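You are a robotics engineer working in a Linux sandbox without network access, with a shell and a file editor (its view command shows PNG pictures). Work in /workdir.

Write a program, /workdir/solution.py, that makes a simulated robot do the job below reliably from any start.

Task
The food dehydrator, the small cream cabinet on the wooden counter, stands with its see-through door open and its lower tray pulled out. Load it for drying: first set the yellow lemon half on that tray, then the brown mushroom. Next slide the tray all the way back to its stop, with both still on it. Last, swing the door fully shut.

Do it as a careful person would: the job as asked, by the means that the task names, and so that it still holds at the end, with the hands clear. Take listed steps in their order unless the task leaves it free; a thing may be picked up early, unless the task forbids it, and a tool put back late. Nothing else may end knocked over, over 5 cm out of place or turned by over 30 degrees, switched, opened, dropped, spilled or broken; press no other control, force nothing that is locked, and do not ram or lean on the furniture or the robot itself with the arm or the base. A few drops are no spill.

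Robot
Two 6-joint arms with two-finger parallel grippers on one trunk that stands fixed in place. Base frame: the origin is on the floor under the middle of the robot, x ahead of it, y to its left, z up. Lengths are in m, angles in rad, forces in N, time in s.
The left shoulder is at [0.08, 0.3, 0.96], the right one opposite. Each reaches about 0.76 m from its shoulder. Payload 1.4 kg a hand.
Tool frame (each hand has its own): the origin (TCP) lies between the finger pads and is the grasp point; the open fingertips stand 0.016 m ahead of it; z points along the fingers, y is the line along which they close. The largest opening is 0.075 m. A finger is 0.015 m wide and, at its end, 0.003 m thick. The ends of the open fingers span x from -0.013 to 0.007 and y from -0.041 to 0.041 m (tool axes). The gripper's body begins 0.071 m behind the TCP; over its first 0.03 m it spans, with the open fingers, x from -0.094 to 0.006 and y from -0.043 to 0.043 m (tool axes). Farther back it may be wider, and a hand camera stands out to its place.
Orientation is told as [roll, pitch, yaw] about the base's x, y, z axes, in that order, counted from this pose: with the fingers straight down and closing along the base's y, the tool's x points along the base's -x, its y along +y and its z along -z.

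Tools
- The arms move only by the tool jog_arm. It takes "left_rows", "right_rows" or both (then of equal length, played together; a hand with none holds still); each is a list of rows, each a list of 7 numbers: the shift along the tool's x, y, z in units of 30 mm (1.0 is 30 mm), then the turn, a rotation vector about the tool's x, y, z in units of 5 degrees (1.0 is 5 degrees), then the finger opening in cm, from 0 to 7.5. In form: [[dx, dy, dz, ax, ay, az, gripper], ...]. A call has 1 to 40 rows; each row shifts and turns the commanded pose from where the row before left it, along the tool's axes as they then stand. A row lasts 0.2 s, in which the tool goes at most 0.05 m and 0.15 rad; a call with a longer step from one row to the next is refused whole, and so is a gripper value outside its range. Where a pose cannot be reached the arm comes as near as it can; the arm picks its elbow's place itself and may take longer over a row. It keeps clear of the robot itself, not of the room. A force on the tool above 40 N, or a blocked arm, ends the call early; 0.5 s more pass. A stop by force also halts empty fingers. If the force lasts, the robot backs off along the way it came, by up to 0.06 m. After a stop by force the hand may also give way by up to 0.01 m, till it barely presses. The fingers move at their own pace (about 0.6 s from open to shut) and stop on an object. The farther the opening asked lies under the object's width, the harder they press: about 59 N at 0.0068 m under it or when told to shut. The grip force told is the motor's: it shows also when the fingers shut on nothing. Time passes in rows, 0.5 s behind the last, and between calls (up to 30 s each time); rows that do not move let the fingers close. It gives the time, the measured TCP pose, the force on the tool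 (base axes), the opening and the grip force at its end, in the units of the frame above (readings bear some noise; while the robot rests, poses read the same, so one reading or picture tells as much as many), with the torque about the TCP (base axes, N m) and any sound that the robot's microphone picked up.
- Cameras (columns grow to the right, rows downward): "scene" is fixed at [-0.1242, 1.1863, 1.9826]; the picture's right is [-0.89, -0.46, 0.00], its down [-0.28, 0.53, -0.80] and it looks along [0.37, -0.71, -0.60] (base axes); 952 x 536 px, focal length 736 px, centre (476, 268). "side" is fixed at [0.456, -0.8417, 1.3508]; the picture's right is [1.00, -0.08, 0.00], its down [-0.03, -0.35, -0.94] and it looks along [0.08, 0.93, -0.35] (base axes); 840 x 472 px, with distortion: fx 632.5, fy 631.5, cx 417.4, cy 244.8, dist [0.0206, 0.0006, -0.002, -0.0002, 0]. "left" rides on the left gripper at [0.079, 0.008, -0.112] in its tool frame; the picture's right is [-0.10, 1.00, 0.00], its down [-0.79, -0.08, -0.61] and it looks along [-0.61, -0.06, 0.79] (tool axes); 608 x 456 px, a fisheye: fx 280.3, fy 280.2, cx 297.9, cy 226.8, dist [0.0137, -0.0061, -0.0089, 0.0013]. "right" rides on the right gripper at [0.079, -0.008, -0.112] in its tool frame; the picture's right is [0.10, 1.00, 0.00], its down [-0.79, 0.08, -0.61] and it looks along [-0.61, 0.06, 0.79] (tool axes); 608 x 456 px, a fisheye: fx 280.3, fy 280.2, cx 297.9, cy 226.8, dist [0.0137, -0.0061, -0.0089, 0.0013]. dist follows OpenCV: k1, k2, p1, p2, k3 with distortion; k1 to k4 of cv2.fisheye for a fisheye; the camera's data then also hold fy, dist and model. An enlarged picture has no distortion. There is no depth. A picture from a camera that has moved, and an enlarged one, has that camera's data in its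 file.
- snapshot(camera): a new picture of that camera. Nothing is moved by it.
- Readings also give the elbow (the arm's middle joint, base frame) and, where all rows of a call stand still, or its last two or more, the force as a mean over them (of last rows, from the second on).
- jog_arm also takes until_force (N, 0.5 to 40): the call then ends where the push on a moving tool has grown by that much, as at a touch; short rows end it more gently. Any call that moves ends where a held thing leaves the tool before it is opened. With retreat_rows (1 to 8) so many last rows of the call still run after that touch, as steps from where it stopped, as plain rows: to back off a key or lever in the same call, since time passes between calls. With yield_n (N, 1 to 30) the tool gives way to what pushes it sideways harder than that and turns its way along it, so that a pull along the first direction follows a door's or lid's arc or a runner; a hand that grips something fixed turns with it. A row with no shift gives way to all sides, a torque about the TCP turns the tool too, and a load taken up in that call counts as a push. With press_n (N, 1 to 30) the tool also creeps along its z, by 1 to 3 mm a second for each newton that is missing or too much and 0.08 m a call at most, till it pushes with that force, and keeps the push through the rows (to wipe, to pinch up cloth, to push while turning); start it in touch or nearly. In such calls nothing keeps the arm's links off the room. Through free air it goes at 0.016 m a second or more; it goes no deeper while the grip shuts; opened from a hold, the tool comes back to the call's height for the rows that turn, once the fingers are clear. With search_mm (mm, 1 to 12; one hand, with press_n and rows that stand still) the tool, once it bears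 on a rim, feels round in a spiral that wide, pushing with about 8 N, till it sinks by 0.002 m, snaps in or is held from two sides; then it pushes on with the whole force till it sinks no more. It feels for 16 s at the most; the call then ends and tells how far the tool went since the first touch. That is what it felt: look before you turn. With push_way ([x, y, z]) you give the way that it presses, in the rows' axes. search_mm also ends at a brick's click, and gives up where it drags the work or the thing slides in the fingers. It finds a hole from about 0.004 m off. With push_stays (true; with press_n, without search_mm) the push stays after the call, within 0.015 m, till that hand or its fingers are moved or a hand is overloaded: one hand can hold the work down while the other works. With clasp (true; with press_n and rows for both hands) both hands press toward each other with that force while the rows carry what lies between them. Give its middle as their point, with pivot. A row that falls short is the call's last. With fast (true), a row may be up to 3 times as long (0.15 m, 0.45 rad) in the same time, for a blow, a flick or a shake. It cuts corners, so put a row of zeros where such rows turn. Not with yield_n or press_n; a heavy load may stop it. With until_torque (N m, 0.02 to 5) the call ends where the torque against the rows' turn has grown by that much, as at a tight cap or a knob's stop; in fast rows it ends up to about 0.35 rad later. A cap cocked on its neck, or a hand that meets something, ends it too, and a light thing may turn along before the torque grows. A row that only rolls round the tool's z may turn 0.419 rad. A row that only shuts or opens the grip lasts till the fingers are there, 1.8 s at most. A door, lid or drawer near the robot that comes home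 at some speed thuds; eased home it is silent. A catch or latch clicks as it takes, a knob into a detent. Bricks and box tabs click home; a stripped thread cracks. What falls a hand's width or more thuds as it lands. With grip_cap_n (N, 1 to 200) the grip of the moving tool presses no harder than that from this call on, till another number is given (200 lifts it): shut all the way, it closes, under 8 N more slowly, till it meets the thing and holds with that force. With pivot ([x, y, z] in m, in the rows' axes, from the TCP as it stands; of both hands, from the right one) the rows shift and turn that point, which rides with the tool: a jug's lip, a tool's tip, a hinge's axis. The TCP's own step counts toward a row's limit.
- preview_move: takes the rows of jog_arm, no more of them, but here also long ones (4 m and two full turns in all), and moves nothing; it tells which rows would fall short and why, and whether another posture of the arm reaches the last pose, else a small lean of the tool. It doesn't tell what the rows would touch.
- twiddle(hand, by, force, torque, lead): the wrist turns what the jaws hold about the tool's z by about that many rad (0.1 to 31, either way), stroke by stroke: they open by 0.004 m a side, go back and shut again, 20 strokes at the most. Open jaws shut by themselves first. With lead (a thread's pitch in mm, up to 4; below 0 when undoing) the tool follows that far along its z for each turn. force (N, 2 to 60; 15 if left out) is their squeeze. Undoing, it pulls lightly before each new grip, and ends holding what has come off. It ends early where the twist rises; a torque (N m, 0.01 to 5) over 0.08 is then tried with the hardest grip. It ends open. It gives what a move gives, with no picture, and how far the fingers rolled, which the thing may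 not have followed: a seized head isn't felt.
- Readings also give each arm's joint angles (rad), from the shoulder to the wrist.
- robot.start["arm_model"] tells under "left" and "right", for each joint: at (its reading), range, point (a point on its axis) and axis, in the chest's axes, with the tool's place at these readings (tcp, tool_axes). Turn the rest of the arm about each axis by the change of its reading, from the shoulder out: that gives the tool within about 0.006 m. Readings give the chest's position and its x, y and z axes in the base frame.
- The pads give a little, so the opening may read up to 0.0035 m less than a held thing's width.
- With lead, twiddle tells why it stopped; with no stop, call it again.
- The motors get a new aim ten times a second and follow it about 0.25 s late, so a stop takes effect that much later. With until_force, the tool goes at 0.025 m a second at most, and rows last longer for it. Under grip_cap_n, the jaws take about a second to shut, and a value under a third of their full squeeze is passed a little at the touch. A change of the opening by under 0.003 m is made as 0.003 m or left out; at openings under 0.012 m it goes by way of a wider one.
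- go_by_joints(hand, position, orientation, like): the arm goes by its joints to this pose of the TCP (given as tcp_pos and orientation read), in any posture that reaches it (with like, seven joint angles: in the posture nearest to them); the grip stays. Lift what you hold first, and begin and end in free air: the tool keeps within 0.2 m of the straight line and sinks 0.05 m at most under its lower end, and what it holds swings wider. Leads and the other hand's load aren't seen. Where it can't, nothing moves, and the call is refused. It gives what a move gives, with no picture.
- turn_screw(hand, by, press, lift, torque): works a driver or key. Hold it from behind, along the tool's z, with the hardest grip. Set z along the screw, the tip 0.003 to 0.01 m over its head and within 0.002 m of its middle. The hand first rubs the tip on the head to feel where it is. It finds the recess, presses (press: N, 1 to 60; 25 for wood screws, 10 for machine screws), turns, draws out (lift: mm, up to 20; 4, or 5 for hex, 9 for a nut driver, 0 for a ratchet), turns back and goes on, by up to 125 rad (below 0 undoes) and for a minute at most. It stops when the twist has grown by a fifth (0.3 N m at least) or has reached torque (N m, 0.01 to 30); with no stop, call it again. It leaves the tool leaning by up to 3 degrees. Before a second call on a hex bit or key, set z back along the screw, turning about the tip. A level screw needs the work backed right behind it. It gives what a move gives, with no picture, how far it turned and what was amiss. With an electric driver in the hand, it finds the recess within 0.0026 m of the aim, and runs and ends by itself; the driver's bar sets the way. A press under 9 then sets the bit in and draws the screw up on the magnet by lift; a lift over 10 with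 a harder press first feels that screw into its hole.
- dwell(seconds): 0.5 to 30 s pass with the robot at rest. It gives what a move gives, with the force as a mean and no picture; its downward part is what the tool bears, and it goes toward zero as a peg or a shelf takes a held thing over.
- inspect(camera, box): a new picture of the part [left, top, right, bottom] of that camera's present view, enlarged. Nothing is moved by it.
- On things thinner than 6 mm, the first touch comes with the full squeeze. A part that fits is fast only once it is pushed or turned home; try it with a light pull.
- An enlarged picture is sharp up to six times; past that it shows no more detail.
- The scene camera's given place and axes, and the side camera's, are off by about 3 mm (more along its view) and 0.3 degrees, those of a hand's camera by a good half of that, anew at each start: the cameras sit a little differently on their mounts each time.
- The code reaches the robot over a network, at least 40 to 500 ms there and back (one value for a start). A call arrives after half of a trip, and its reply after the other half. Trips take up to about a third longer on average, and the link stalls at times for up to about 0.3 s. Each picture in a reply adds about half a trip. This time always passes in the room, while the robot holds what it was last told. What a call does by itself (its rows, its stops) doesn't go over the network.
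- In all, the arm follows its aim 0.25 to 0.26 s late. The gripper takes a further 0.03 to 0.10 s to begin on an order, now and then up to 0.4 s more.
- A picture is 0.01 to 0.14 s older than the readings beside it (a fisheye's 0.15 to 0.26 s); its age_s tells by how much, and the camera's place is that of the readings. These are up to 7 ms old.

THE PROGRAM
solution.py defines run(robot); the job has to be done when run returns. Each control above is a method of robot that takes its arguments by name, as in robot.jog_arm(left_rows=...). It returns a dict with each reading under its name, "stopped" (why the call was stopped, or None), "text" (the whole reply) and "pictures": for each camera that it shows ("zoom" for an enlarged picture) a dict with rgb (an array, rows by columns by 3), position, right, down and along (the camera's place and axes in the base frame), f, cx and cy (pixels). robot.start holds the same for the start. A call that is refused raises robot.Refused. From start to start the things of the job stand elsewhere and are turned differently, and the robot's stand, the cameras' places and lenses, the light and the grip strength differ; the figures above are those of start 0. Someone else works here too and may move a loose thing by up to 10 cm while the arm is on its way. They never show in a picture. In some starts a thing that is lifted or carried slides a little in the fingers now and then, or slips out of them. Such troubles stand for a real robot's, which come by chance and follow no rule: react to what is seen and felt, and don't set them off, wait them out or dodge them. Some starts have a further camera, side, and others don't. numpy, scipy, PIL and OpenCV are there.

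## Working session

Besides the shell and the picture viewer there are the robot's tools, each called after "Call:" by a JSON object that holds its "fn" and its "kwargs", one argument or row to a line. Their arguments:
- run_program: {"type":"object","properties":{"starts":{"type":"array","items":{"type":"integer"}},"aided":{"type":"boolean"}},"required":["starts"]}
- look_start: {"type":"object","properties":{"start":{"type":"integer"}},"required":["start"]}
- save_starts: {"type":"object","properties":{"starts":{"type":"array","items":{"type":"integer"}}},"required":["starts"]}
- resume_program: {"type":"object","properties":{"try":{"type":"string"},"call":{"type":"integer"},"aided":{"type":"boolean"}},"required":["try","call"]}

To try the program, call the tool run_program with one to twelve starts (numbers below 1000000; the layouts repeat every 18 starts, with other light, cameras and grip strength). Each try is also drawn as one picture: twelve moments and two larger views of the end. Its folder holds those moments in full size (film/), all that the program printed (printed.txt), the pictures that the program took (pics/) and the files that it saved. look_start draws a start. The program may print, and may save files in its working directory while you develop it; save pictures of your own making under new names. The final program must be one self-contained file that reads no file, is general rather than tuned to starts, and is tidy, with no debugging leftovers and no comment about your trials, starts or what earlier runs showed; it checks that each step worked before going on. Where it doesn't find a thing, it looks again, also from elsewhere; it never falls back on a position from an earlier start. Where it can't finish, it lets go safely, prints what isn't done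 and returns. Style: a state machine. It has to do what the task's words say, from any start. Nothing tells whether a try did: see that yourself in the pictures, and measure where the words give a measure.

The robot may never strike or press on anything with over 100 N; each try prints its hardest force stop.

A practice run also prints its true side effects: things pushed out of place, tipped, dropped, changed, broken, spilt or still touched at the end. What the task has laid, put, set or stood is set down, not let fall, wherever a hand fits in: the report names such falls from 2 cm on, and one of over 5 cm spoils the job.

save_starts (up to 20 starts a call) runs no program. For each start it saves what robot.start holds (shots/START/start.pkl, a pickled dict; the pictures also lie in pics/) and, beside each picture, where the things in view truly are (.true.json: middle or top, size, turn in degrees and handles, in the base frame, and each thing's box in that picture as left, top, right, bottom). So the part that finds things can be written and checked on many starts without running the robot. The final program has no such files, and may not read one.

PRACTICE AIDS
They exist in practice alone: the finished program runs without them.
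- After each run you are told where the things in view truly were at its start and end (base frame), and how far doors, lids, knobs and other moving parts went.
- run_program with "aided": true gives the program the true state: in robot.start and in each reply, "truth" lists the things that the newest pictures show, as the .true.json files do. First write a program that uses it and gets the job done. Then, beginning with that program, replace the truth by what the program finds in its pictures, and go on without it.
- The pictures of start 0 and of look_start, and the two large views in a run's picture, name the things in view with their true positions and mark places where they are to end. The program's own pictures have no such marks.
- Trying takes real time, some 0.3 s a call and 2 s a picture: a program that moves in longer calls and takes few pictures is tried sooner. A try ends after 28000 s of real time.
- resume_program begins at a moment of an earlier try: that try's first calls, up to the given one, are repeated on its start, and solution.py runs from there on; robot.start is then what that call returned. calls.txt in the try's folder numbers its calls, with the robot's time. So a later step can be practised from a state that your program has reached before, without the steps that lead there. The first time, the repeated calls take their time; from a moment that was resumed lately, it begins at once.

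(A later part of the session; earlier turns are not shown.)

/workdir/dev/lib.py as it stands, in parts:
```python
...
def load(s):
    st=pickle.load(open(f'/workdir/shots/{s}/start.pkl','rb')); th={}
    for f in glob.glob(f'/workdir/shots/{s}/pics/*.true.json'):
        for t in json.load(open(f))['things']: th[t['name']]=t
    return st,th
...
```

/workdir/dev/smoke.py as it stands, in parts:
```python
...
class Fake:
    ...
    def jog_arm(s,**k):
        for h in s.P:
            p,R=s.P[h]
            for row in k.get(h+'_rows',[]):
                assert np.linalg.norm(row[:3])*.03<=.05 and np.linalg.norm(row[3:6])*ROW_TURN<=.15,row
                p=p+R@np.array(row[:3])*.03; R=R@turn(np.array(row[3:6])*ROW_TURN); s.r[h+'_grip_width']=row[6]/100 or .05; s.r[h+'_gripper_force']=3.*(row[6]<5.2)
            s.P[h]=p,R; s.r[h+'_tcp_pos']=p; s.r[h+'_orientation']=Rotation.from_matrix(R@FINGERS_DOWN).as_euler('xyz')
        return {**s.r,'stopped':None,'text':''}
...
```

```bash
cd /workdir/dev; cat src/50_control.py; grep -n "^LEMON\|^MUSHROOM" -A4 src/40_things.py; grep -n "class Kind" -A22 src/40_things.py
```

```text
# ------------------------------------------------------------------ moving an arm

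ROW_SHIFT, ROW_TURN, MOST_ROWS = 0.03, np.radians(5), 40
FREE, CAREFUL, CREEP, GLIDE, EASE = 0.028, 0.012, 0.005, 0.003, 0.0003      # tool travel in one row
JAW_STEP = 0.004                    # smaller changes of the opening aren't made as told
LEAST_SQUEEZE = 1.0                 # a grip of so many newtons carries the food
FRICTION_LAG = np.radians([0.17, 0.65, 0.42, 0.38, 0.28, 0.3])      # each joint trails its command by so much
FIRST_DOUBT = np.concatenate([np.radians([1.0, 1.0, 1.2, 2.5, 2.5, 2.5]), [0.007, 0.007, 0.003]])
DRIFT = np.concatenate([np.radians([0.3, 0.3, 0.4, 0.8, 0.8, 0.8]), [0.001, 0.001, 0.001]])


class Blocked(Exception):
    """A move met something or lost its load, or no free way was found."""


def shifted(pose, shift):
    return pose[0] + shift, pose[1]


class Arm:
    """One arm. Its poses are the hand's true ones, as far as the sightings so far tell."""

    def __init__(self, robot, hand, readings):
        self.robot, self.hand, self.readings = robot, hand, readings
        self.kinematics = Kinematics(robot.start, hand)
        self.errors, self.covariance = np.zeros(len(FIRST_DOUBT)), np.diag(FIRST_DOUBT ** 2)
        self.opening = self.width
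        self.aim = self.reading()       # the reading that the present command gives in free air
        self.drag = np.zeros(6)         # which way friction holds each joint back, from -1 to 1
        self.clicks = 0                 # how many were heard while it moved

    @property
    def width(self):
        return float(np.clip(self.readings[f"{self.hand}_grip_width"], 0, WIDE_OPEN))

    @property
    def squeeze(self):
        return self.readings[f"{self.hand}_gripper_force"]

    @property
    def holds(self):
        """Whether the fingers press on something as thick as the food."""
        return self.width > 0.025 and self.squeeze > 0.45

    @property
    def force(self):
        return np.array(self.readings[f"{self.hand}_wrist_force"])

    def reading(self):
        angles = self.readings[f"{self.hand}_orientation"]
        axes = Rotation.from_euler("xyz", angles).as_matrix() @ FINGERS_DOWN
        return np.array(self.readings[f"{self.hand}_tcp_pos"]), axes

    def pose(self):
        tcp, axes = self.reading()
        error = self.kinematics.effect(tcp, axes) @ self.errors
        return tcp + error[3:], turn(error[:3]) @ axes

    def balls(self):
        return self.kinematics.balls(*self.pose(), self.width)

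    def bulk(self):
        """The arm as an obstacle to the other one."""
        centres, radii = self.balls()
        keep = [2, 14, 22, 34, 37, *range(-11, -3)]
        return Balls(centres[keep], np.maximum(radii[keep], 0.05))

    def reading_for(self, tcp, axes):
        read_tcp, read_axes = tcp, axes
        for _ in range(3):
            error = self.kinematics.effect(read_tcp, read_axes) @ self.errors
            read_tcp, read_axes = tcp - error[3:], turn(-error[:3]) @ axes
        return read_tcp, read_axes

    def command(self):
        tcp, axes = self.aim
        lead = self.kinematics.effect(tcp, axes)[:, :6] @ (FRICTION_LAG * self.drag)
        return tcp + lead[3:], turn(lead[:3]) @ axes

    def jog(self, rows, openings=None, **limits):
        """Play rows of [shift, turn]; returns why they were stopped, or None."""
        rows = [[*map(float, row), 100 * float(opening)]
                for row, opening in zip(rows, openings or [self.opening] * len(rows))]
        for first in range(0, len(rows), MOST_ROWS):
            try:
                reply = self.robot.jog_arm(**{f"{self.hand}_rows": rows[first:first + MOST_ROWS]}, **limits)
            except self.robot.Refused as refusal:
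                reply = {"stopped": str(refusal)}
            self.readings.update(reply)
            self.clicks += "click" in str(reply.get("heard"))
            if reply["stopped"]:
                self.aim, self.drag = self.reading(), np.zeros(6)
                return reply["stopped"]
            if "out of reach" in reply["text"]:
                self.aim = self.reading()
        return None

    def follow(self, poses, step):
        """Go through the poses in straight lines, leading each joint by what friction takes."""
        rows, travel, command = [], 0.0, self.command()
        for pose in poses:
            (tcp, axes), (to_tcp, to_axes) = self.aim, self.reading_for(*pose)
            shift, twist = to_tcp - tcp, rotvec(to_axes @ axes.T)
            count = int(max(np.linalg.norm(shift) / step, np.linalg.norm(twist) / min(5 * step, 0.1))) + 1
            for share in np.arange(1, count + 1) / count:
                self.aim = tcp + share * shift, turn(share * twist) @ axes
                effect = self.kinematics.effect(*self.aim)[:, :6]
                joints = np.linalg.lstsq(effect, np.concatenate([twist, shift]) / count, rcond=1e-3)[0]
                self.drag = np.clip(self.drag + 8 * joints / FRICTION_LAG, -1, 1)
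                (was, was_axes), command = command, self.command()
                rows.append(np.concatenate([(command[0] - was) @ was_axes / ROW_SHIFT,
                                            rotvec(was_axes.T @ command[1]) / ROW_TURN]))
            travel += np.linalg.norm(shift) + 0.15 * np.linalg.norm(twist)
        self.covariance = self.covariance + np.diag(DRIFT ** 2) * (min(travel, 0.3) / 0.3)
        stopped = self.jog(rows + [np.zeros(6)])
        if stopped:
            raise Blocked(f"the {self.hand} arm: {stopped}")

    def go(self, poses, step, within=0.005):
        """Go through the poses in free air, then make up for what the soft joints leave of the last one."""
        self.follow(poses, step)
        for _ in range(3):
            self.aim = self.reading()
            if self.miss(poses[-1]) < within:
                break
            self.follow(poses[-1:], CAREFUL)

    def slide(self, pose, way, stations, step):
        """Go along a line to these distances past the pose, steering back onto the line at each."""
        for distance in stations:
            self.follow([shifted(pose, distance * way)], step)
            stray = self.reading()[0] - self.aim[0]
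            self.aim = shifted(self.aim, np.clip(stray - (stray @ way) * way, -0.008, 0.008))

    def press(self, pose, way, give):
        """Push on from just before the pose until the hand is held back by `give`; returns how far past it that is.

        Half as much will do if the force has grown too. Alone it won't, as the joints move in small jerks.
        """
        history = []
        for depth in np.arange(-0.006, 0.04, 0.6 * give):
            self.follow([shifted(pose, depth * way)], EASE)
            reached, force = (self.pose()[0] - pose[0]) @ way, -self.force @ way
            now = np.array([depth - reached, force])
            lag, strain = now - np.median(history or [now], 0)
            history.append(now)
            held_back = lag > (give / 2 if strain > 4 else give) and reached > -0.009
            if held_back or reached > 0.014 or force > 30:
                break
        return reached

    def miss(self, pose):
        tcp, axes = self.pose()
        return max(np.linalg.norm(pose[0] - tcp), 0.1 * np.linalg.norm(rotvec(pose[1] @ axes.T)))

    def open_to(self, opening):
        self.opening = opening
        self.jog([np.zeros(6)] * 2)

    def grip(self, kind):
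        """Close gently on food of this kind, a millimetre farther at each go; returns whether the fingers hold.

        The jaws go by whole millimetres from where they stand, and overshoot if told to stop between two of them.
        """
        near = kind.width + JAW_STEP
        steps = [*np.arange(near, self.opening - JAW_STEP, JAW_STEP)[::-1]]
        self.jog([np.zeros(6)] * len(steps), steps, grip_cap_n=kind.cap)
        for pinch in kind.pinch - 0.001 * np.arange(6):
            self.open_to(near)
            self.open_to(self.width - round(self.width - pinch, 3) + 0.0002)
            if self.squeeze > LEAST_SQUEEZE:
                return True
        return False

    def shut(self, force):
        self.opening = 0.0
        self.jog([np.zeros(6)] * 3, grip_cap_n=force)

    def snapshot(self):
        return self.robot.snapshot(camera=self.hand)["pictures"][self.hand]

    def view(self, picture):
        """A picture just taken by this hand, with its camera where it truly is."""
        (read_tcp, read_axes), (tcp, axes) = self.reading(), self.pose()
        twist = axes @ read_axes.T
        return hand_view(moved(picture, twist, tcp + twist @ (picture["position"] - read_tcp)), tcp, axes, self.width)

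    def sight(self, view, cabinet):
        """Learn the arm's errors from the cabinet in a hand picture; returns whether that worked."""
        effect = self.kinematics.effect(*self.reading())
        change, covariance, share = sight_cabinet(view, self.pose()[0], cabinet, effect, self.covariance)
        if share < 0.55:
            return False
        self.errors = self.errors + change[:-1]
        self.covariance = covariance[:-1, :-1] + np.diag(DRIFT ** 2) * 0.1
        return True
104:LEMON = Kind("lemon half",
105-             rounded((27.4, 0), (27.2, 5), (25.9, 10), (23.6, 14.7),
106-                     (19.8, 19.5), (11.5, 24.5), (4.8, 28.3), (1, 29.3)),
107-             looks_like_lemon, stand=0.027, tumbles=(np.radians(155),),
108-             grip_height=0.0075, pads=np.array([[0.0, 0.0, 0.009]]),
--
110:MUSHROOM = Kind("mushroom",
111-                rounded((19.3, 15), (21.2, 16), (23.4, 20), (24.2, 25), (23.4, 30), (21, 35), (16, 39.5), (1, 44.5)),
112-                looks_like_mushroom, stand=0.009, tumbles=tuple(np.radians([45, 81, 170])),
113-                grip_height=0.025, pads=np.array([[-0.003, 0.0, 0.0], [-0.003, 0.0, 0.006]]),
114-                pinch=0.0468, may_lean=np.radians(6))
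23:class Kind:
24-    """A round thing: its (radius, height) profile and a test of its colour against the counter's."""
25-    name: str
26-    profile: np.ndarray
27-    looks_like: Callable
28-    stand: float = 0.0              # radius of what it stands on
29-    tumbles: tuple = ()             # the slants at which it may come to lie after a fall
30-    grip_height: float = 0.0        # the fingers take it this high over its base ...
31-    pads: np.ndarray = None         # ... with one of these points of the tool, the surest first, ...
32-    pinch: float = 0.0              # ... closing to this opening, ...
33-    cap: float = 200.0              # ... with at most this force (N); with no cap they keep to the opening best
34-    may_lean: float = 0.0           # it still comes to stand when let go at this slant
35-
36-    @property
37-    def radius(self):
38-        return self.profile[:, 0].max()
39-
40-    @property
41-    def width(self):
42-        return 2 * self.radius
43-
44-    @property
45-    def release(self):
```

```bash
cd /workdir/dev; cp ../solution.py solution_v5_clean.py; cat > m_pics.py <<'E'
import sys,cv2,numpy as np
run=sys.argv[1]; ims=[cv2.imread(f'/workdir/runs/{run}/pics/{n}.png') for n in sys.argv[2:]]
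out=[]
for im,n in zip(ims,sys.argv[2:]):
    c=cv2.resize(im[110:350,160:440],None,fx=2,fy=2,interpolation=cv2.INTER_CUBIC); cv2.putText(c,n,(5,20),0,0.6,(0,0,255),2); out.append(c)
while len(out)%3: out.append(out[0]*0)
cv2.imwrite('/tmp/m.png',np.vstack([np.hstack(out[i:i+3]) for i in range(0,len(out),3)]))
E
python3 m_pics.py 051_start5026 040_right 046_right 053_right 066_right 069_right 077_right
```

```text
(no output)
```

View /tmp/m.png

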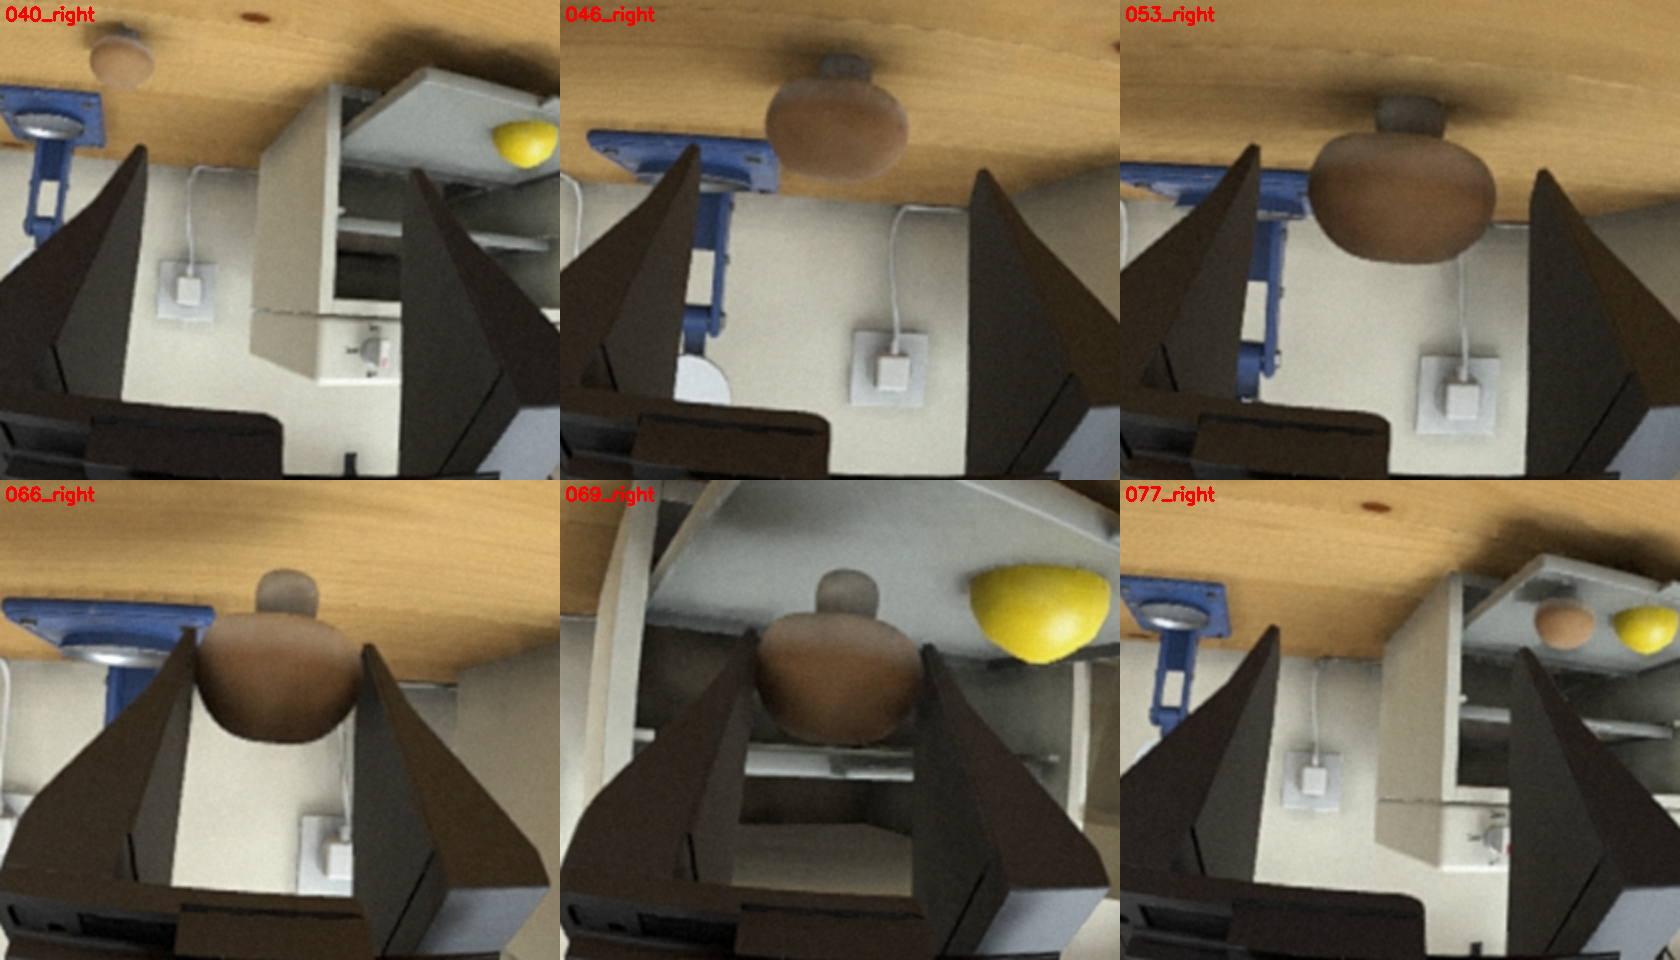

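```bash
cd /workdir/dev; cat > ../solution.py <<'E'
def run(robot):
    s=robot.start
    print(s.get('time'), s.get('right_grip_width'), s.get('right_gripper_force'), s.get('right_tcp_pos'))
    r=robot.dwell(seconds=0.5)
    print(r.get('time'), r.get('right_grip_width'), r.get('right_gripper_force'))
E
```

```text
(no output)
```

Call:
{"fn": "resume_program", "kwargs": {
  "try": "051_start5026",
  "call": 45
}}

```text
start 5026: the program ran to its end; ended at 95 s after 1 calls; force stops 0; side effects: mushroom broken; picture: runs/052_start5026/film.png
truly, at the start (base frame, m): lemon half middle [0.58, -0.27, 0.915], turned -115.0 degrees; lower dehydrator tray mesh top [0.69, 0.03, 0.943], turned -90.0 degrees; mushroom middle [0.684, -0.286, 0.922], turned -48.0 degrees; lower dehydrator tray middle [0.687, 0.03, 0.943], slid to 0.16 (shut 0.0, open 0.17); dehydrator door middle [0.576, 0.211, 1.0], turned to 108.0 degrees (shut 0.0, open 110.0); tumble dryer start button middle [0.501, 0.415, 0.76], slid to -0.0 (shut 0.0, open 0.002); empty ginger ale can middle [0.6, -0.47, 0.944], turned -90.0 degrees; tumble dryer power button middle [0.501, 0.52, 0.76], slid to -0.0 (shut 0.0, open 0.002); empty lemonade can middle [0.61, -0.555, 0.944], turned -90.0 degrees; tumble dryer program dial middle [0.493, 0.675, 0.776], turned to 0.0 degrees (shut 0.0, open 315.0)
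truly, at the end (base frame, m): lemon half middle [0.642, 0.039, 0.959], turned -87.0 degrees; lower dehydrator tray mesh top [0.69, 0.03, 0.943], turned -90.0 degrees; mushroom middle [0.684, -0.287, 0.922], turned -48.0 degrees; lower dehydrator tray middle [0.687, 0.03, 0.943], slid to 0.16 (shut 0.0, open 0.17); dehydrator door middle [0.576, 0.211, 1.0], turned to 108.0 degrees (shut 0.0, open 110.0); empty ginger ale can middle [0.6, -0.47, 0.944], turned -90.0 degrees; empty lemonade can middle [0.61, -0.555, 0.944], turned -90.0 degrees; dehydrator dial middle [0.709, -0.06, 1.13], turned to 0.0 degrees (shut 0.0, open 180.0); tumble dryer power button middle [0.501, 0.52, 0.76], slid to -0.0 (shut 0.0, open 0.002); left charger contact middle [0.882, -0.595, 0.931], slid to -0.0 (shut 0.0, open 0.007); upper dehydrator tray middle [0.847, 0.03, 1.018], slid to 0.0 (shut 0.0, open 0.17); battery charger middle [0.845, -0.62, 0.915], turned -90.0 degrees; charger switch middle [0.808, -0.65, 0.927], turned to -7.0 degrees (shut -7.0, open 7.0); food dehydrator middle [0.85, 0.03, 1.03], turned -90.0 degrees; can crusher lever middle [0.962, -0.37, 1.194], turned to -0.0 degrees (shut 0.0, open 104.0); food dehydrator cord middle [1.049, -0.112, 0.933]
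truly, parts that move: lower dehydrator tray slides from 0 (shut) to 170 (open) mm: 160 at the start, 160 to 160 on the way, 160 at the end; dehydrator door turns from 0 (shut) to 110 (open) degrees: 108 at the start, 108 to 108 on the way, 108 at the end; tumble dryer start button slides from 0 (shut) to 2 (open) mm: -0 at the start, -0 to -0 on the way, -0 at the end; tumble dryer power button slides from 0 (shut) to 2 (open) mm: -0 at the start, -0 to -0 on the way, -0 at the end; tumble dryer program dial turns from 0 (shut) to 315 (open) degrees: 0 at the start, 0 to 0 on the way, 0 at the end; dehydrator dial turns from 0 (shut) to 180 (open) degrees: 0 at the start, 0 to 0 on the way, 0 at the end; upper dehydrator tray slides from 0 (shut) to 170 (open) mm: 0 at the start, 0 to 0 on the way, 0 at the end; clothes peg jaw turns from 0 (shut) to 14 (open) degrees: -0 at the start, -0 to -0 on the way, -0 at the end
93.6 0.0464 0.1 [0.6772, -0.2849, 0.9216]
94.7 0.0464 0.1
```

```bash
cd /workdir/dev; cat > ../solution.py <<'E'
def run(robot):
    s=robot.start
    print(s.get('text'))
    r=robot.dwell(seconds=0.5)
    print(r.get('time'), r.get('right_grip_width'), r.get('right_gripper_force'))
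E
cat x_jaw.py | head -60; cat t_grip.py
```

```text
import time, random
def run(robot):
    def go(seq,cap=None):
        k={} if cap is None else {'grip_cap_n':cap}
        time.sleep(random.random()*0.1)
        r=robot.jog_arm(right_rows=[[0]*6+[g/10] for g in seq],**k); return r['right_grip_width']*1000,r['right_gripper_force']
    go([75],200)
    for bias in (0.3,0.45):
        out=[]
        for i in range(22):
            go([64]); w=go([60,56,52])[0]; o=w-round(w-46.8)+bias; a,f=go([o]*3); out.append(f'{w:.1f}>{a:.1f}/{f}')
        print(bias,' '.join(out))
    go([75])
import sys,pickle,glob,numpy as np
for d in sys.argv[1:]:
    L=pickle.load(open(f'/workdir/runs/{d}/log.pkl','rb')); print(d); on=False
    for i,(n,k,r) in enumerate(L):
        if n!='jog_arm' or 'right_rows' not in k: continue
        g=k['right_rows'][-1][6]
        if 3<g<4.8 or on:
            print(' ',i,f"t{r['time']} rows {len(k['right_rows'])} g {k['right_rows'][0][6]:.2f}..{g:.2f} cap {k.get('grip_cap_n')} w {r['right_grip_width']*1000:.1f} f {r['right_gripper_force']} z {r['right_tcp_pos'][2]} F {r['right_wrist_force']}",(r['stopped'] or '')[:22],r.get('heard') or '')
        on=3<g<4.8
```

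Call:
{"fn": "resume_program", "kwargs": {
  "try": "051_start5026",
  "call": 44
}}

```text
start 5026: the program ran to its end; ended at 93 s after 1 calls; force stops 0; side effects: none; picture: runs/053_start5026/film.png
truly, at the start (base frame, m): lemon half middle [0.58, -0.27, 0.915], turned -115.0 degrees; lower dehydrator tray mesh top [0.69, 0.03, 0.943], turned -90.0 degrees; mushroom middle [0.684, -0.286, 0.922], turned -48.0 degrees; lower dehydrator tray middle [0.687, 0.03, 0.943], slid to 0.16 (shut 0.0, open 0.17); dehydrator door middle [0.576, 0.211, 1.0], turned to 108.0 degrees (shut 0.0, open 110.0); tumble dryer start button middle [0.501, 0.415, 0.76], slid to -0.0 (shut 0.0, open 0.002); empty ginger ale can middle [0.6, -0.47, 0.944], turned -90.0 degrees; tumble dryer power button middle [0.501, 0.52, 0.76], slid to -0.0 (shut 0.0, open 0.002); empty lemonade can middle [0.61, -0.555, 0.944], turned -90.0 degrees; tumble dryer program dial middle [0.493, 0.675, 0.776], turned to 0.0 degrees (shut 0.0, open 315.0)
truly, at the end (base frame, m): lemon half middle [0.642, 0.039, 0.959], turned -87.0 degrees; lower dehydrator tray mesh top [0.69, 0.03, 0.943], turned -90.0 degrees; mushroom middle [0.684, -0.286, 0.922], turned -48.0 degrees; lower dehydrator tray middle [0.687, 0.03, 0.943], slid to 0.16 (shut 0.0, open 0.17); dehydrator door middle [0.576, 0.211, 1.0], turned to 108.0 degrees (shut 0.0, open 110.0); empty ginger ale can middle [0.6, -0.47, 0.944], turned -90.0 degrees; empty lemonade can middle [0.61, -0.555, 0.944], turned -90.0 degrees; dehydrator dial middle [0.709, -0.06, 1.13], turned to 0.0 degrees (shut 0.0, open 180.0); tumble dryer power button middle [0.501, 0.52, 0.76], slid to -0.0 (shut 0.0, open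 0.002); left charger contact middle [0.882, -0.595, 0.931], slid to -0.0 (shut 0.0, open 0.007); upper dehydrator tray middle [0.847, 0.03, 1.018], slid to 0.0 (shut 0.0, open 0.17); battery charger middle [0.845, -0.62, 0.915], turned -90.0 degrees; charger switch middle [0.808, -0.65, 0.927], turned to -7.0 degrees (shut -7.0, open 7.0); food dehydrator middle [0.85, 0.03, 1.03], turned -90.0 degrees; can crusher lever middle [0.962, -0.37, 1.194], turned to -0.0 degrees (shut 0.0, open 104.0); food dehydrator cord middle [1.049, -0.112, 0.933]
truly, parts that move: lower dehydrator tray slides from 0 (shut) to 170 (open) mm: 160 at the start, 160 to 160 on the way, 160 at the end; dehydrator door turns from 0 (shut) to 110 (open) degrees: 108 at the start, 108 to 108 on the way, 108 at the end; tumble dryer start button slides from 0 (shut) to 2 (open) mm: -0 at the start, -0 to -0 on the way, -0 at the end; tumble dryer power button slides from 0 (shut) to 2 (open) mm: -0 at the start, -0 to -0 on the way, -0 at the end; tumble dryer program dial turns from 0 (shut) to 315 (open) degrees: 0 at the start, 0 to 0 on the way, 0 at the end; dehydrator dial turns from 0 (shut) to 180 (open) degrees: 0 at the start, 0 to 0 on the way, 0 at the end; upper dehydrator tray slides from 0 (shut) to 170 (open) mm: 0 at the start, 0 to 0 on the way, 0 at the end; clothes peg jaw turns from 0 (shut) to 14 (open) degrees: -0 at the start, -0 to -0 on the way, -0 at the end
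time: 92.0
left_tcp_pos: [0.3066, 0.2977, 0.8853]
left_orientation: [-0.007, -0.005, -0.01]
left_wrist_force: [-0.1, 0.3, -0.4]
left_mean force: [-0.26, 0.28, 0.37]
left_wrist_torque: [0.0, -0.03, -0.01]
left_grip_width: 0.0749
left_gripper_force: 0.1
left_joint angles: [0.005, 0.136, 0.0, 2.063, 0.937, 1.564, -0.005]
left_elbow: [0.1159, 0.3, 1.222]
right_tcp_pos: [0.6772, -0.2849, 0.9214]
right_orientation: [-0.075, -0.819, 0.071]
right_wrist_force: [-5.0, -0.7, -1.0]
right_mean force: [-5.08, -0.1, -0.33]
right_wrist_torque: [0.01, -0.03, 0.01]
right_grip_width: 0.0515
right_gripper_force: 0.1
right_joint angles: [0.04, 0.86, 0.0, 1.011, 0.45, 1.623, -0.021]
right_elbow: [0.28, -0.291, 1.132]
right joints allow a turn about the tool's z of: [2.094, -2.094]
chest position: [-0.0, -0.0002, 0.9601]
chest axes: [[1.0, 0.0, 0.0], [0.0, 1.0, 0.0], [0.0, 0.0, 1.0]]
93.0 0.0515 0.1
```

```bash
cd /workdir/dev; cat > ../solution.py <<'E'
def run(robot):
    def go(seq,cap=None):
        k={} if cap is None else {'grip_cap_n':cap}
        r=robot.jog_arm(right_rows=[[0]*6+[g/10] for g in seq],**k); return round(r['right_grip_width']*1000,1),r['right_gripper_force']
    for want in (49,48.5,48,47.7,47.4,47.1,46.8,46.5,46.2):
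        go([58]); w=go([want+4]*2)[0]; o=w-round(w-want)+0.2
        print(want,w,round(o,1),go([o]*2))
E
```

```text
(no output)
```

Call:
{"fn": "resume_program", "kwargs": {
  "try": "051_start5026",
  "call": 44
}}

```text
start 5026: the program ran to its end; ended at 121 s after 27 calls; force stops 0; side effects: mushroom broken; mushroom is still touched; picture: runs/054_start5026/film.png
truly, at the start (base frame, m): lemon half middle [0.58, -0.27, 0.915], turned -115.0 degrees; lower dehydrator tray mesh top [0.69, 0.03, 0.943], turned -90.0 degrees; mushroom middle [0.684, -0.286, 0.922], turned -48.0 degrees; lower dehydrator tray middle [0.687, 0.03, 0.943], slid to 0.16 (shut 0.0, open 0.17); dehydrator door middle [0.576, 0.211, 1.0], turned to 108.0 degrees (shut 0.0, open 110.0); tumble dryer start button middle [0.501, 0.415, 0.76], slid to -0.0 (shut 0.0, open 0.002); empty ginger ale can middle [0.6, -0.47, 0.944], turned -90.0 degrees; tumble dryer power button middle [0.501, 0.52, 0.76], slid to -0.0 (shut 0.0, open 0.002); empty lemonade can middle [0.61, -0.555, 0.944], turned -90.0 degrees; tumble dryer program dial middle [0.493, 0.675, 0.776], turned to 0.0 degrees (shut 0.0, open 315.0)
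truly, at the end (base frame, m): lemon half middle [0.642, 0.039, 0.959], turned -87.0 degrees; lower dehydrator tray mesh top [0.69, 0.03, 0.943], turned -90.0 degrees; mushroom middle [0.684, -0.287, 0.922], turned -48.0 degrees; lower dehydrator tray middle [0.687, 0.03, 0.943], slid to 0.16 (shut 0.0, open 0.17); dehydrator door middle [0.576, 0.211, 1.0], turned to 108.0 degrees (shut 0.0, open 110.0); empty ginger ale can middle [0.6, -0.47, 0.944], turned -90.0 degrees; empty lemonade can middle [0.61, -0.555, 0.944], turned -90.0 degrees; dehydrator dial middle [0.709, -0.06, 1.13], turned to 0.0 degrees (shut 0.0, open 180.0); tumble dryer power button middle [0.501, 0.52, 0.76], slid to -0.0 (shut 0.0, open 0.002); left charger contact middle [0.882, -0.595, 0.931], slid to -0.0 (shut 0.0, open 0.007); upper dehydrator tray middle [0.847, 0.03, 1.018], slid to 0.0 (shut 0.0, open 0.17); battery charger middle [0.845, -0.62, 0.915], turned -90.0 degrees; charger switch middle [0.808, -0.65, 0.927], turned to -7.0 degrees (shut -7.0, open 7.0); food dehydrator middle [0.85, 0.03, 1.03], turned -90.0 degrees; can crusher lever middle [0.962, -0.37, 1.194], turned to -0.0 degrees (shut 0.0, open 104.0); food dehydrator cord middle [1.049, -0.112, 0.933]
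truly, parts that move: lower dehydrator tray slides from 0 (shut) to 170 (open) mm: 160 at the start, 160 to 160 on the way, 160 at the end; dehydrator door turns from 0 (shut) to 110 (open) degrees: 108 at the start, 108 to 108 on the way, 108 at the end; tumble dryer start button slides from 0 (shut) to 2 (open) mm: -0 at the start, -0 to -0 on the way, -0 at the end; tumble dryer power button slides from 0 (shut) to 2 (open) mm: -0 at the start, -0 to -0 on the way, -0 at the end; tumble dryer program dial turns from 0 (shut) to 315 (open) degrees: 0 at the start, 0 to 0 on the way, 0 at the end; dehydrator dial turns from 0 (shut) to 180 (open) degrees: 0 at the start, 0 to 0 on the way, 0 at the end; left charger contact slides from 0 (shut) to 7 (open) mm: -0 at the start, -0 to -0 on the way, -0 at the end; upper dehydrator tray slides from 0 (shut) to 170 (open) mm: 0 at the start, 0 to 0 on the way, 0 at the end
49 52.6 48.8 (48.8, 1.1)
48.5 52.6 48.8 (49.1, 1.3)
48 51.9 48.1 (48.0, 0.0)
47.7 52.3 47.5 (47.2, 0.1)
47.4 51.1 47.3 (47.2, 0.0)
47.1 51.1 47.3 (47.2, 0.1)
46.8 51.1 47.3 (47.2, 0.1)
46.5 49.9 47.1 (47.2, 0.1)
46.2 49.9 46.1 (46.0, 1.1)
```

Call:
{"fn": "save_starts", "kwargs": {
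  "starts": [5026]
}}

```text
shots/5026: start.pkl, pics/000_scene.true.json, pics/000_right.true.json, pics/000_left.true.json, pics/000_side.true.json
```

```bash
cd /workdir; python3 - <<'E'
import json,glob
for d in sorted(glob.glob('shots/*')):
    f=glob.glob(d+'/pics/*scene*.true.json')
    if not f: print(d,'none'); continue
    T=json.load(open(f[0])); T=T if isinstance(T,list) else T.get('things',T)
    print(d,[(t['name'][:5],t.get('size')) for t in T if t['name'] in('mushroom','lemon half')])
E
```

```text
shots/0 [('lemon', [0.058, 0.058, 0.03]), ('mushr', [0.05, 0.05, 0.044])]
shots/1 [('lemon', [0.058, 0.058, 0.03]), ('mushr', [0.05, 0.05, 0.044])]
shots/10 [('lemon', [0.058, 0.058, 0.03]), ('mushr', [0.05, 0.05, 0.044])]
shots/1002 [('lemon', [0.058, 0.058, 0.03]), ('mushr', [0.05, 0.05, 0.044])]
shots/11 [('lemon', [0.058, 0.058, 0.03]), ('mushr', [0.05, 0.05, 0.044])]
shots/12 [('lemon', [0.058, 0.058, 0.03]), ('mushr', [0.05, 0.05, 0.044])]
shots/123456 [('lemon', [0.058, 0.058, 0.03]), ('mushr', [0.05, 0.05, 0.044])]
shots/13 [('lemon', [0.058, 0.058, 0.03]), ('mushr', [0.05, 0.05, 0.044])]
shots/14 [('lemon', [0.058, 0.058, 0.03]), ('mushr', [0.05, 0.05, 0.044])]
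shots/15 [('lemon', [0.058, 0.058, 0.03]), ('mushr', [0.05, 0.05, 0.044])]
shots/16 [('lemon', [0.058, 0.058, 0.03]), ('mushr', [0.05, 0.05, 0.044])]
shots/17 [('lemon', [0.058, 0.058, 0.03]), ('mushr', [0.05, 0.05, 0.044])]
shots/2 [('lemon', [0.058, 0.058, 0.03]), ('mushr', [0.05, 0.05, 0.044])]
shots/200 [('lemon', [0.058, 0.058, 0.03]), ('mushr', [0.05, 0.05, 0.044])]
shots/3 [('lemon', [0.058, 0.058, 0.03]), ('mushr', [0.05, 0.05, 0.044])]
shots/301 [('lemon', [0.058, 0.058, 0.03]), ('mushr', [0.05, 0.05, 0.044])]
shots/4 [('lemon', [0.058, 0.058, 0.03]), ('mushr', [0.05, 0.05, 0.044])]
shots/424242 [('lemon', [0.058, 0.058, 0.03]), ('mushr', [0.05, 0.05, 0.044])]
shots/5 [('lemon', [0.058, 0.058, 0.03]), ('mushr', [0.05, 0.05, 0.044])]
shots/5003 [('lemon', [0.058, 0.058, 0.03]), ('mushr', [0.05, 0.05, 0.044])]
shots/5026 [('lemon', [0.058, 0.058, 0.03]), ('mushr', [0.05, 0.05, 0.044])]
shots/6 [('lemon', [0.058, 0.058, 0.03]), ('mushr', [0.05, 0.05, 0.044])]
shots/7 [('lemon', [0.058, 0.058, 0.03]), ('mushr', [0.05, 0.05, 0.044])]
shots/77004 [('lemon', [0.058, 0.058, 0.03]), ('mushr', [0.05, 0.05, 0.044])]
shots/8 [('lemon', [0.058, 0.058, 0.03]), ('mushr', [0.05, 0.05, 0.044])]
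shots/9 [('lemon', [0.058, 0.058, 0.03]), ('mushr', [0.05, 0.05, 0.044])]
shots/999999 [('lemon', [0.058, 0.058, 0.03]), ('mushr', [0.05, 0.05, 0.044])]
```

```bash
cd /workdir/dev; cat > t_grip2.py <<'E'
import sys,pickle,glob,numpy as np,os
for d in sorted(sum((glob.glob(f'/workdir/runs/{p}*') for p in sys.argv[1:]),[])):
    if not os.path.exists(d+'/log.pkl'): continue
    L=pickle.load(open(f'{d}/log.pkl','rb')); out=[]; last=None
    for i,(n,k,r) in enumerate(L):
        if n!='jog_arm' or 'right_rows' not in k: continue
        g=k['right_rows'][-1][6]
        if 3.5<g<4.8:
            if last!=g: out.append(f"| {g*10:.1f}:")
            out.append(f"{r['right_grip_width']*1000:.1f}/{r['right_gripper_force']}")
        last=g
    print(os.path.basename(d),' '.join(out))
E
python3 t_grip2.py 044 045 049
```

```text
044_start161 | 47.2: 47.5/2.1 47.5/2.1 47.5/1.5 47.3/1.3 47.3/1.1 47.3/1.5 47.3/1.4 47.5/2.4
044_start162 | 47.1: 47.3/1.8 47.3/1.9 47.3/1.6 47.3/1.4 47.3/1.8 47.3/2.0 47.3/1.8
044_start163 | 47.0: 47.0/1.9 47.0/1.5 47.0/2.1 47.0/1.5 47.0/1.6 47.0/2.3
044_start164 | 47.2: 47.6/3.0 47.6/3.0 47.5/2.3 47.5/2.4 47.5/3.0 47.5/2.6
044_start165 | 47.1: 45.8/4.8 45.8/5.1 45.8/4.5 45.8/4.5 45.8/4.8 45.8/4.8 45.8/4.7
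044_start166 | 46.7: 47.2/3.2 47.2/3.1 47.2/3.5 47.2/3.4 47.2/3.1 47.2/3.2 47.2/3.4
044_start167 | 47.1: 47.3/2.3 47.3/2.3 47.3/2.1 47.3/2.2 47.3/1.9 47.3/2.3
044_start168 | 47.3: 47.4/3.1 47.7/3.4 47.7/3.4 47.4/2.4 47.4/3.4 47.7/2.8 47.4/2.6 47.4/2.3 47.4/3.2 47.4/2.7 47.4/3.1 47.4/2.7
044_start169 | 47.3: 47.5/3.3 47.5/2.9 47.5/3.1 47.5/2.7 47.5/3.4 47.5/2.7 47.5/2.8 47.5/2.7 47.5/3.3
045_start170 | 47.2: 47.4/2.6 47.4/2.4 47.4/2.6 47.4/2.4 47.4/2.4 47.4/2.3
045_start171 | 47.0: 47.3/2.5 47.3/2.6 47.3/2.0 47.3/1.7 47.3/2.7 47.3/2.3
045_start172 | 46.9: 47.2/2.9 47.2/2.5 47.2/2.0 47.2/2.1 47.2/2.7 47.2/2.7
045_start173 | 46.8: 47.0/2.8 47.0/3.0 47.0/3.1 47.0/3.3 47.0/3.1 47.0/3.4 47.0/2.7
045_start174 | 46.7: 47.0/3.9 47.0/3.6 47.0/3.2 47.0/4.2 47.0/3.3 47.0/3.3
045_start175 | 46.7: 46.1/4.8 46.1/4.4 46.1/4.6 46.1/4.7 46.1/5.2 46.1/4.8
045_start176 | 47.1: 47.3/2.1 47.3/1.6 47.3/2.0 47.3/1.3 47.3/1.4 47.3/2.1
045_start177 | 47.1: 47.6/2.4 47.6/2.6 47.6/2.9 47.6/2.8 47.6/2.8 47.6/3.1 47.6/2.6 47.6/2.3
045_start178 
049_start179 | 46.8: 47.1/2.7 47.1/2.8 47.1/2.4 46.9/1.5 46.9/1.9 46.9/1.5 46.9/1.8 46.9/2.1 46.9/1.7
049_start180 | 46.9: 45.7/4.1 45.7/4.5 45.7/4.7 45.7/4.2 45.7/4.1 45.7/3.9
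049_start181 | 47.2: 47.3/1.9 47.3/1.2 47.3/1.4 47.3/1.0 47.3/0.9 47.3/1.6
049_start182 | 47.2: 47.5/2.2 47.5/2.4 47.5/1.7 47.5/2.4 47.5/2.5 47.5/2.3 47.5/2.3 47.5/2.2 47.5/2.2 47.5/2.0 47.5/1.8
049_start183 | 47.3: 47.2/1.8 47.2/2.1 47.2/1.8 47.2/1.7 47.2/1.7 47.2/1.5
049_start184 | 47.1: 45.9/3.9 45.9/4.0 45.9/4.0 45.9/3.9 45.9/3.9 45.9/4.2
049_start185 | 46.9: 46.3/4.4 46.3/4.0 46.3/4.6 46.3/4.5 46.3/4.2 46.3/3.8
049_start186 | 46.9: 47.3/3.5 47.3/3.5 47.3/3.8 47.3/3.3 47.3/4.0 47.3/3.5
049_start187 | 47.0: 47.1/2.5 47.1/2.6 47.1/2.5 47.1/2.4 47.1/2.7 47.1/2.9 47.1/2.5
```

```bash
cd /workdir/dev; cat > ../solution.py <<'E'
def run(robot):
    T=[robot.start['time']]
    def go(seq,cap=None,move=0.0):
        k={} if cap is None else {'grip_cap_n':cap}
        r=robot.jog_arm(right_rows=[[0,0,move*(-1)**i,0,0,0]+[g/10] for i,g in enumerate(seq)],**k); T.append(r['time'])
        return round(r['right_grip_width']*1000,1),r['right_gripper_force'],round(T[-1]-T[-2],1)
    w=51.5
    for n in (0,0,0,0,1,1,1,1,1):
        w4=go([w+4]*2)[0]
        o=w4-(4+n if w<51 else 6)+0.2
        a=go([o]*2); b=robot.dwell(seconds=0.5); T.append(b['time'])
        print(w4,round(o,1),a,b['right_grip_width'],b['right_gripper_force'],b['right_mean force'])
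        w=a[0]
E
```

```text
(no output)
```

Call:
{"fn": "resume_program", "kwargs": {
  "try": "051_start5026",
  "call": 44
}}

```text
start 5026: the program ran to its end; ended at 122 s after 27 calls; force stops 0; side effects: mushroom broken; mushroom is still touched; picture: runs/056_start5026/film.png
truly, at the start (base frame, m): lemon half middle [0.58, -0.27, 0.915], turned -115.0 degrees; lower dehydrator tray mesh top [0.69, 0.03, 0.943], turned -90.0 degrees; mushroom middle [0.684, -0.286, 0.922], turned -48.0 degrees; lower dehydrator tray middle [0.687, 0.03, 0.943], slid to 0.16 (shut 0.0, open 0.17); dehydrator door middle [0.576, 0.211, 1.0], turned to 108.0 degrees (shut 0.0, open 110.0); tumble dryer start button middle [0.501, 0.415, 0.76], slid to -0.0 (shut 0.0, open 0.002); empty ginger ale can middle [0.6, -0.47, 0.944], turned -90.0 degrees; tumble dryer power button middle [0.501, 0.52, 0.76], slid to -0.0 (shut 0.0, open 0.002); empty lemonade can middle [0.61, -0.555, 0.944], turned -90.0 degrees; tumble dryer program dial middle [0.493, 0.675, 0.776], turned to 0.0 degrees (shut 0.0, open 315.0)
truly, at the end (base frame, m): lemon half middle [0.642, 0.039, 0.959], turned -87.0 degrees; lower dehydrator tray mesh top [0.69, 0.03, 0.943], turned -90.0 degrees; mushroom middle [0.684, -0.287, 0.922], turned -48.0 degrees; lower dehydrator tray middle [0.687, 0.03, 0.943], slid to 0.16 (shut 0.0, open 0.17); dehydrator door middle [0.576, 0.211, 1.0], turned to 108.0 degrees (shut 0.0, open 110.0); empty ginger ale can middle [0.6, -0.47, 0.944], turned -90.0 degrees; empty lemonade can middle [0.61, -0.555, 0.944], turned -90.0 degrees; dehydrator dial middle [0.709, -0.06, 1.13], turned to 0.0 degrees (shut 0.0, open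 180.0); tumble dryer power button middle [0.501, 0.52, 0.76], slid to -0.0 (shut 0.0, open 0.002); left charger contact middle [0.882, -0.595, 0.931], slid to -0.0 (shut 0.0, open 0.007); upper dehydrator tray middle [0.847, 0.03, 1.018], slid to 0.0 (shut 0.0, open 0.17); battery charger middle [0.845, -0.62, 0.915], turned -90.0 degrees; charger switch middle [0.808, -0.65, 0.927], turned to -7.0 degrees (shut -7.0, open 7.0); food dehydrator middle [0.85, 0.03, 1.03], turned -90.0 degrees; can crusher lever middle [0.962, -0.37, 1.194], turned to -0.0 degrees (shut 0.0, open 104.0); food dehydrator cord middle [1.049, -0.112, 0.933]
truly, parts that move: lower dehydrator tray slides from 0 (shut) to 170 (open) mm: 160 at the start, 160 to 160 on the way, 160 at the end; dehydrator door turns from 0 (shut) to 110 (open) degrees: 108 at the start, 108 to 108 on the way, 108 at the end; tumble dryer start button slides from 0 (shut) to 2 (open) mm: -0 at the start, -0 to -0 on the way, -0 at the end; tumble dryer power button slides from 0 (shut) to 2 (open) mm: -0 at the start, -0 to -0 on the way, -0 at the end; tumble dryer program dial turns from 0 (shut) to 315 (open) degrees: 0 at the start, 0 to 0 on the way, 0 at the end; dehydrator dial turns from 0 (shut) to 180 (open) degrees: 0 at the start, 0 to 0 on the way, 0 at the end; left charger contact slides from 0 (shut) to 7 (open) mm: -0 at the start, -0 to -0 on the way, -0 at the end; upper dehydrator tray slides from 0 (shut) to 170 (open) mm: 0 at the start, 0 to 0 on the way, 0 at the end
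55.8 50.0 (49.5, 0.3, 1.0) 0.0495 0.3 [-4.52, 0.13, -0.29]
53.8 50.0 (49.5, 0.7, 1.0) 0.0495 0.7 [-4.55, -0.27, 0.03]
53.8 50.0 (49.9, 0.0, 1.0) 0.0499 0.3 [-4.32, -0.07, -0.37]
53.8 50.0 (49.9, 0.2, 1.0) 0.0499 0.0 [-4.35, -0.04, -0.06]
53.8 49.0 (49.1, 0.6, 1.0) 0.0491 0.9 [-4.12, -0.1, 0.03]
53.0 48.2 (48.4, 0.0, 1.5) 0.0484 0.1 [-0.71, -0.19, 0.17]
52.3 47.5 (47.2, 0.0, 1.3) 0.0472 0.1 [0.02, -0.06, 0.07]
51.5 46.7 (46.4, 0.4, 1.1) 0.0464 0.6 [-0.02, 0.06, 0.29]
50.3 45.5 (45.6, 1.4, 1.2) 0.0456 1.8 [-0.02, 0.28, 0.06]
```

```bash
cd /workdir/dev; cat > ../solution.py <<'E'
def run(robot):
    T=[robot.start['time']]
    def go(seq,cap=None,move=0.0):
        k={} if cap is None else {'grip_cap_n':cap}
        r=robot.jog_arm(right_rows=[[0,0,move*(-1)**i,0,0,0]+[g/10] for i,g in enumerate(seq)],**k); T.append(r['time'])
        return round(r['right_grip_width']*1000,1),r['right_gripper_force'],round(T[-1]-T[-2],1)
    for d in (0.4,0.7,1.0,1.3,1.6,2.0,2.4,2.8):
        out=[]
        for i in range(3):
            go([68]); w=go([62]*2)[0]; a=go([w-d]*2); out.append((w,round(w-a[0],1),a[2]))
        print(d,out)
    for aim in (49,48.5,48,48,47.5,47.5,47,47):
        go([58]); w=go([aim+3]*2)[0]; print(aim,w,go([w-2]*2))
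E
```

```text
(no output)
```

Call:
{"fn": "resume_program", "kwargs": {
  "try": "051_start5026",
  "call": 44
}}

```text
start 5026: the program ran to its end; ended at 194 s after 96 calls; force stops 0; side effects: mushroom broken; picture: runs/057_start5026/film.png
truly, at the start (base frame, m): lemon half middle [0.58, -0.27, 0.915], turned -115.0 degrees; lower dehydrator tray mesh top [0.69, 0.03, 0.943], turned -90.0 degrees; mushroom middle [0.684, -0.286, 0.922], turned -48.0 degrees; lower dehydrator tray middle [0.687, 0.03, 0.943], slid to 0.16 (shut 0.0, open 0.17); dehydrator door middle [0.576, 0.211, 1.0], turned to 108.0 degrees (shut 0.0, open 110.0); tumble dryer start button middle [0.501, 0.415, 0.76], slid to -0.0 (shut 0.0, open 0.002); empty ginger ale can middle [0.6, -0.47, 0.944], turned -90.0 degrees; tumble dryer power button middle [0.501, 0.52, 0.76], slid to -0.0 (shut 0.0, open 0.002); empty lemonade can middle [0.61, -0.555, 0.944], turned -90.0 degrees; tumble dryer program dial middle [0.493, 0.675, 0.776], turned to 0.0 degrees (shut 0.0, open 315.0)
truly, at the end (base frame, m): lemon half middle [0.642, 0.039, 0.959], turned -87.0 degrees; lower dehydrator tray mesh top [0.69, 0.03, 0.943], turned -90.0 degrees; mushroom middle [0.685, -0.287, 0.922], turned -48.0 degrees; lower dehydrator tray middle [0.687, 0.03, 0.943], slid to 0.16 (shut 0.0, open 0.17); dehydrator door middle [0.576, 0.211, 1.0], turned to 108.0 degrees (shut 0.0, open 110.0); empty ginger ale can middle [0.6, -0.47, 0.944], turned -90.0 degrees; empty lemonade can middle [0.61, -0.555, 0.944], turned -90.0 degrees; dehydrator dial middle [0.709, -0.06, 1.13], turned to 0.0 degrees (shut 0.0, open 180.0); tumble dryer power button middle [0.501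, 0.52, 0.76], slid to -0.0 (shut 0.0, open 0.002); left charger contact middle [0.882, -0.595, 0.931], slid to -0.0 (shut 0.0, open 0.007); upper dehydrator tray middle [0.847, 0.03, 1.018], slid to 0.0 (shut 0.0, open 0.17); battery charger middle [0.845, -0.62, 0.915], turned -90.0 degrees; charger switch middle [0.808, -0.65, 0.927], turned to -7.0 degrees (shut -7.0, open 7.0); food dehydrator middle [0.85, 0.03, 1.03], turned -90.0 degrees; can crusher lever middle [0.962, -0.37, 1.194], turned to -0.0 degrees (shut 0.0, open 104.0); food dehydrator cord middle [1.049, -0.112, 0.933]
truly, parts that move: lower dehydrator tray slides from 0 (shut) to 170 (open) mm: 160 at the start, 160 to 160 on the way, 160 at the end; dehydrator door turns from 0 (shut) to 110 (open) degrees: 108 at the start, 108 to 108 on the way, 108 at the end; tumble dryer start button slides from 0 (shut) to 2 (open) mm: -0 at the start, -0 to -0 on the way, -0 at the end; tumble dryer power button slides from 0 (shut) to 2 (open) mm: -0 at the start, -0 to -0 on the way, -0 at the end; tumble dryer program dial turns from 0 (shut) to 315 (open) degrees: 0 at the start, 0 to 0 on the way, 0 at the end; dehydrator dial turns from 0 (shut) to 180 (open) degrees: 0 at the start, 0 to 0 on the way, 0 at the end; left charger contact slides from 0 (shut) to 7 (open) mm: -0 at the start, -0 to -0 on the way, -0 at the end; upper dehydrator tray slides from 0 (shut) to 170 (open) mm: 0 at the start, 0 to 0 on the way, 0 at the end
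0.4 [(61.6, 0.0, 1.0), (61.6, 0.0, 1.1), (61.6, 0.0, 1.1)]
0.7 [(61.6, 0.0, 1.0), (61.6, 0.0, 1.1), (61.6, 0.0, 1.0)]
1.0 [(61.6, 0.0, 1.0), (61.6, 0.0, 1.1), (61.6, 0.0, 1.0)]
1.3 [(61.6, 0.0, 1.0), (61.6, 0.0, 1.0), (61.6, 0.0, 1.1)]
1.6 [(61.6, 0.0, 1.0), (61.6, 0.0, 1.0), (61.6, 0.0, 1.1)]
2.0 [(61.6, 3.1, 1.1), (61.6, 3.1, 1.0), (61.6, 3.1, 1.1)]
2.4 [(61.6, 3.1, 1.0), (61.6, 3.1, 1.0), (61.6, 3.1, 1.0)]
2.8 [(61.6, 3.1, 1.1), (61.6, 3.1, 1.0), (61.6, 3.1, 1.0)]
49 51.5 (48.8, 1.0, 1.1)
48.5 51.9 (49.1, 0.6, 1.0)
48 51.1 (48.4, 2.2, 1.0)
48 51.5 (48.8, 1.4, 1.0)
47.5 50.7 (48.0, 2.6, 1.0)
47.5 49.9 (47.6, 3.4, 1.0)
47 49.5 (46.8, 5.6, 1.2)
47 49.9 (48.4, 0.0, 1.7)
```

```bash
cd /workdir/dev; cat > ../solution.py <<'E'
import time,random
def run(robot):
    T=[robot.start['time']]
    def go(seq,cap=None,move=0.0):
        k={} if cap is None else {'grip_cap_n':cap}
        time.sleep(random.random()*0.1)
        r=robot.jog_arm(right_rows=[[0,0,move*(-1)**i,0,0,0]+[g/10] for i,g in enumerate(seq)],**k); T.append(r['time'])
        return round(r['right_grip_width']*1000,1),r['right_gripper_force'],round(T[-1]-T[-2],1)
    out=[]
    for i in range(50):
        go([57]); w=go([51.2]*2)[0]; a=go([w-2.1]*2); out.append(f'{w}>{a[0]}/{a[1]}/{a[2]}')
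        if a[1]<0.2 and a[0]<48.6: break
    print(' '.join(out))
    go([60])
E
```

```text
(no output)
```

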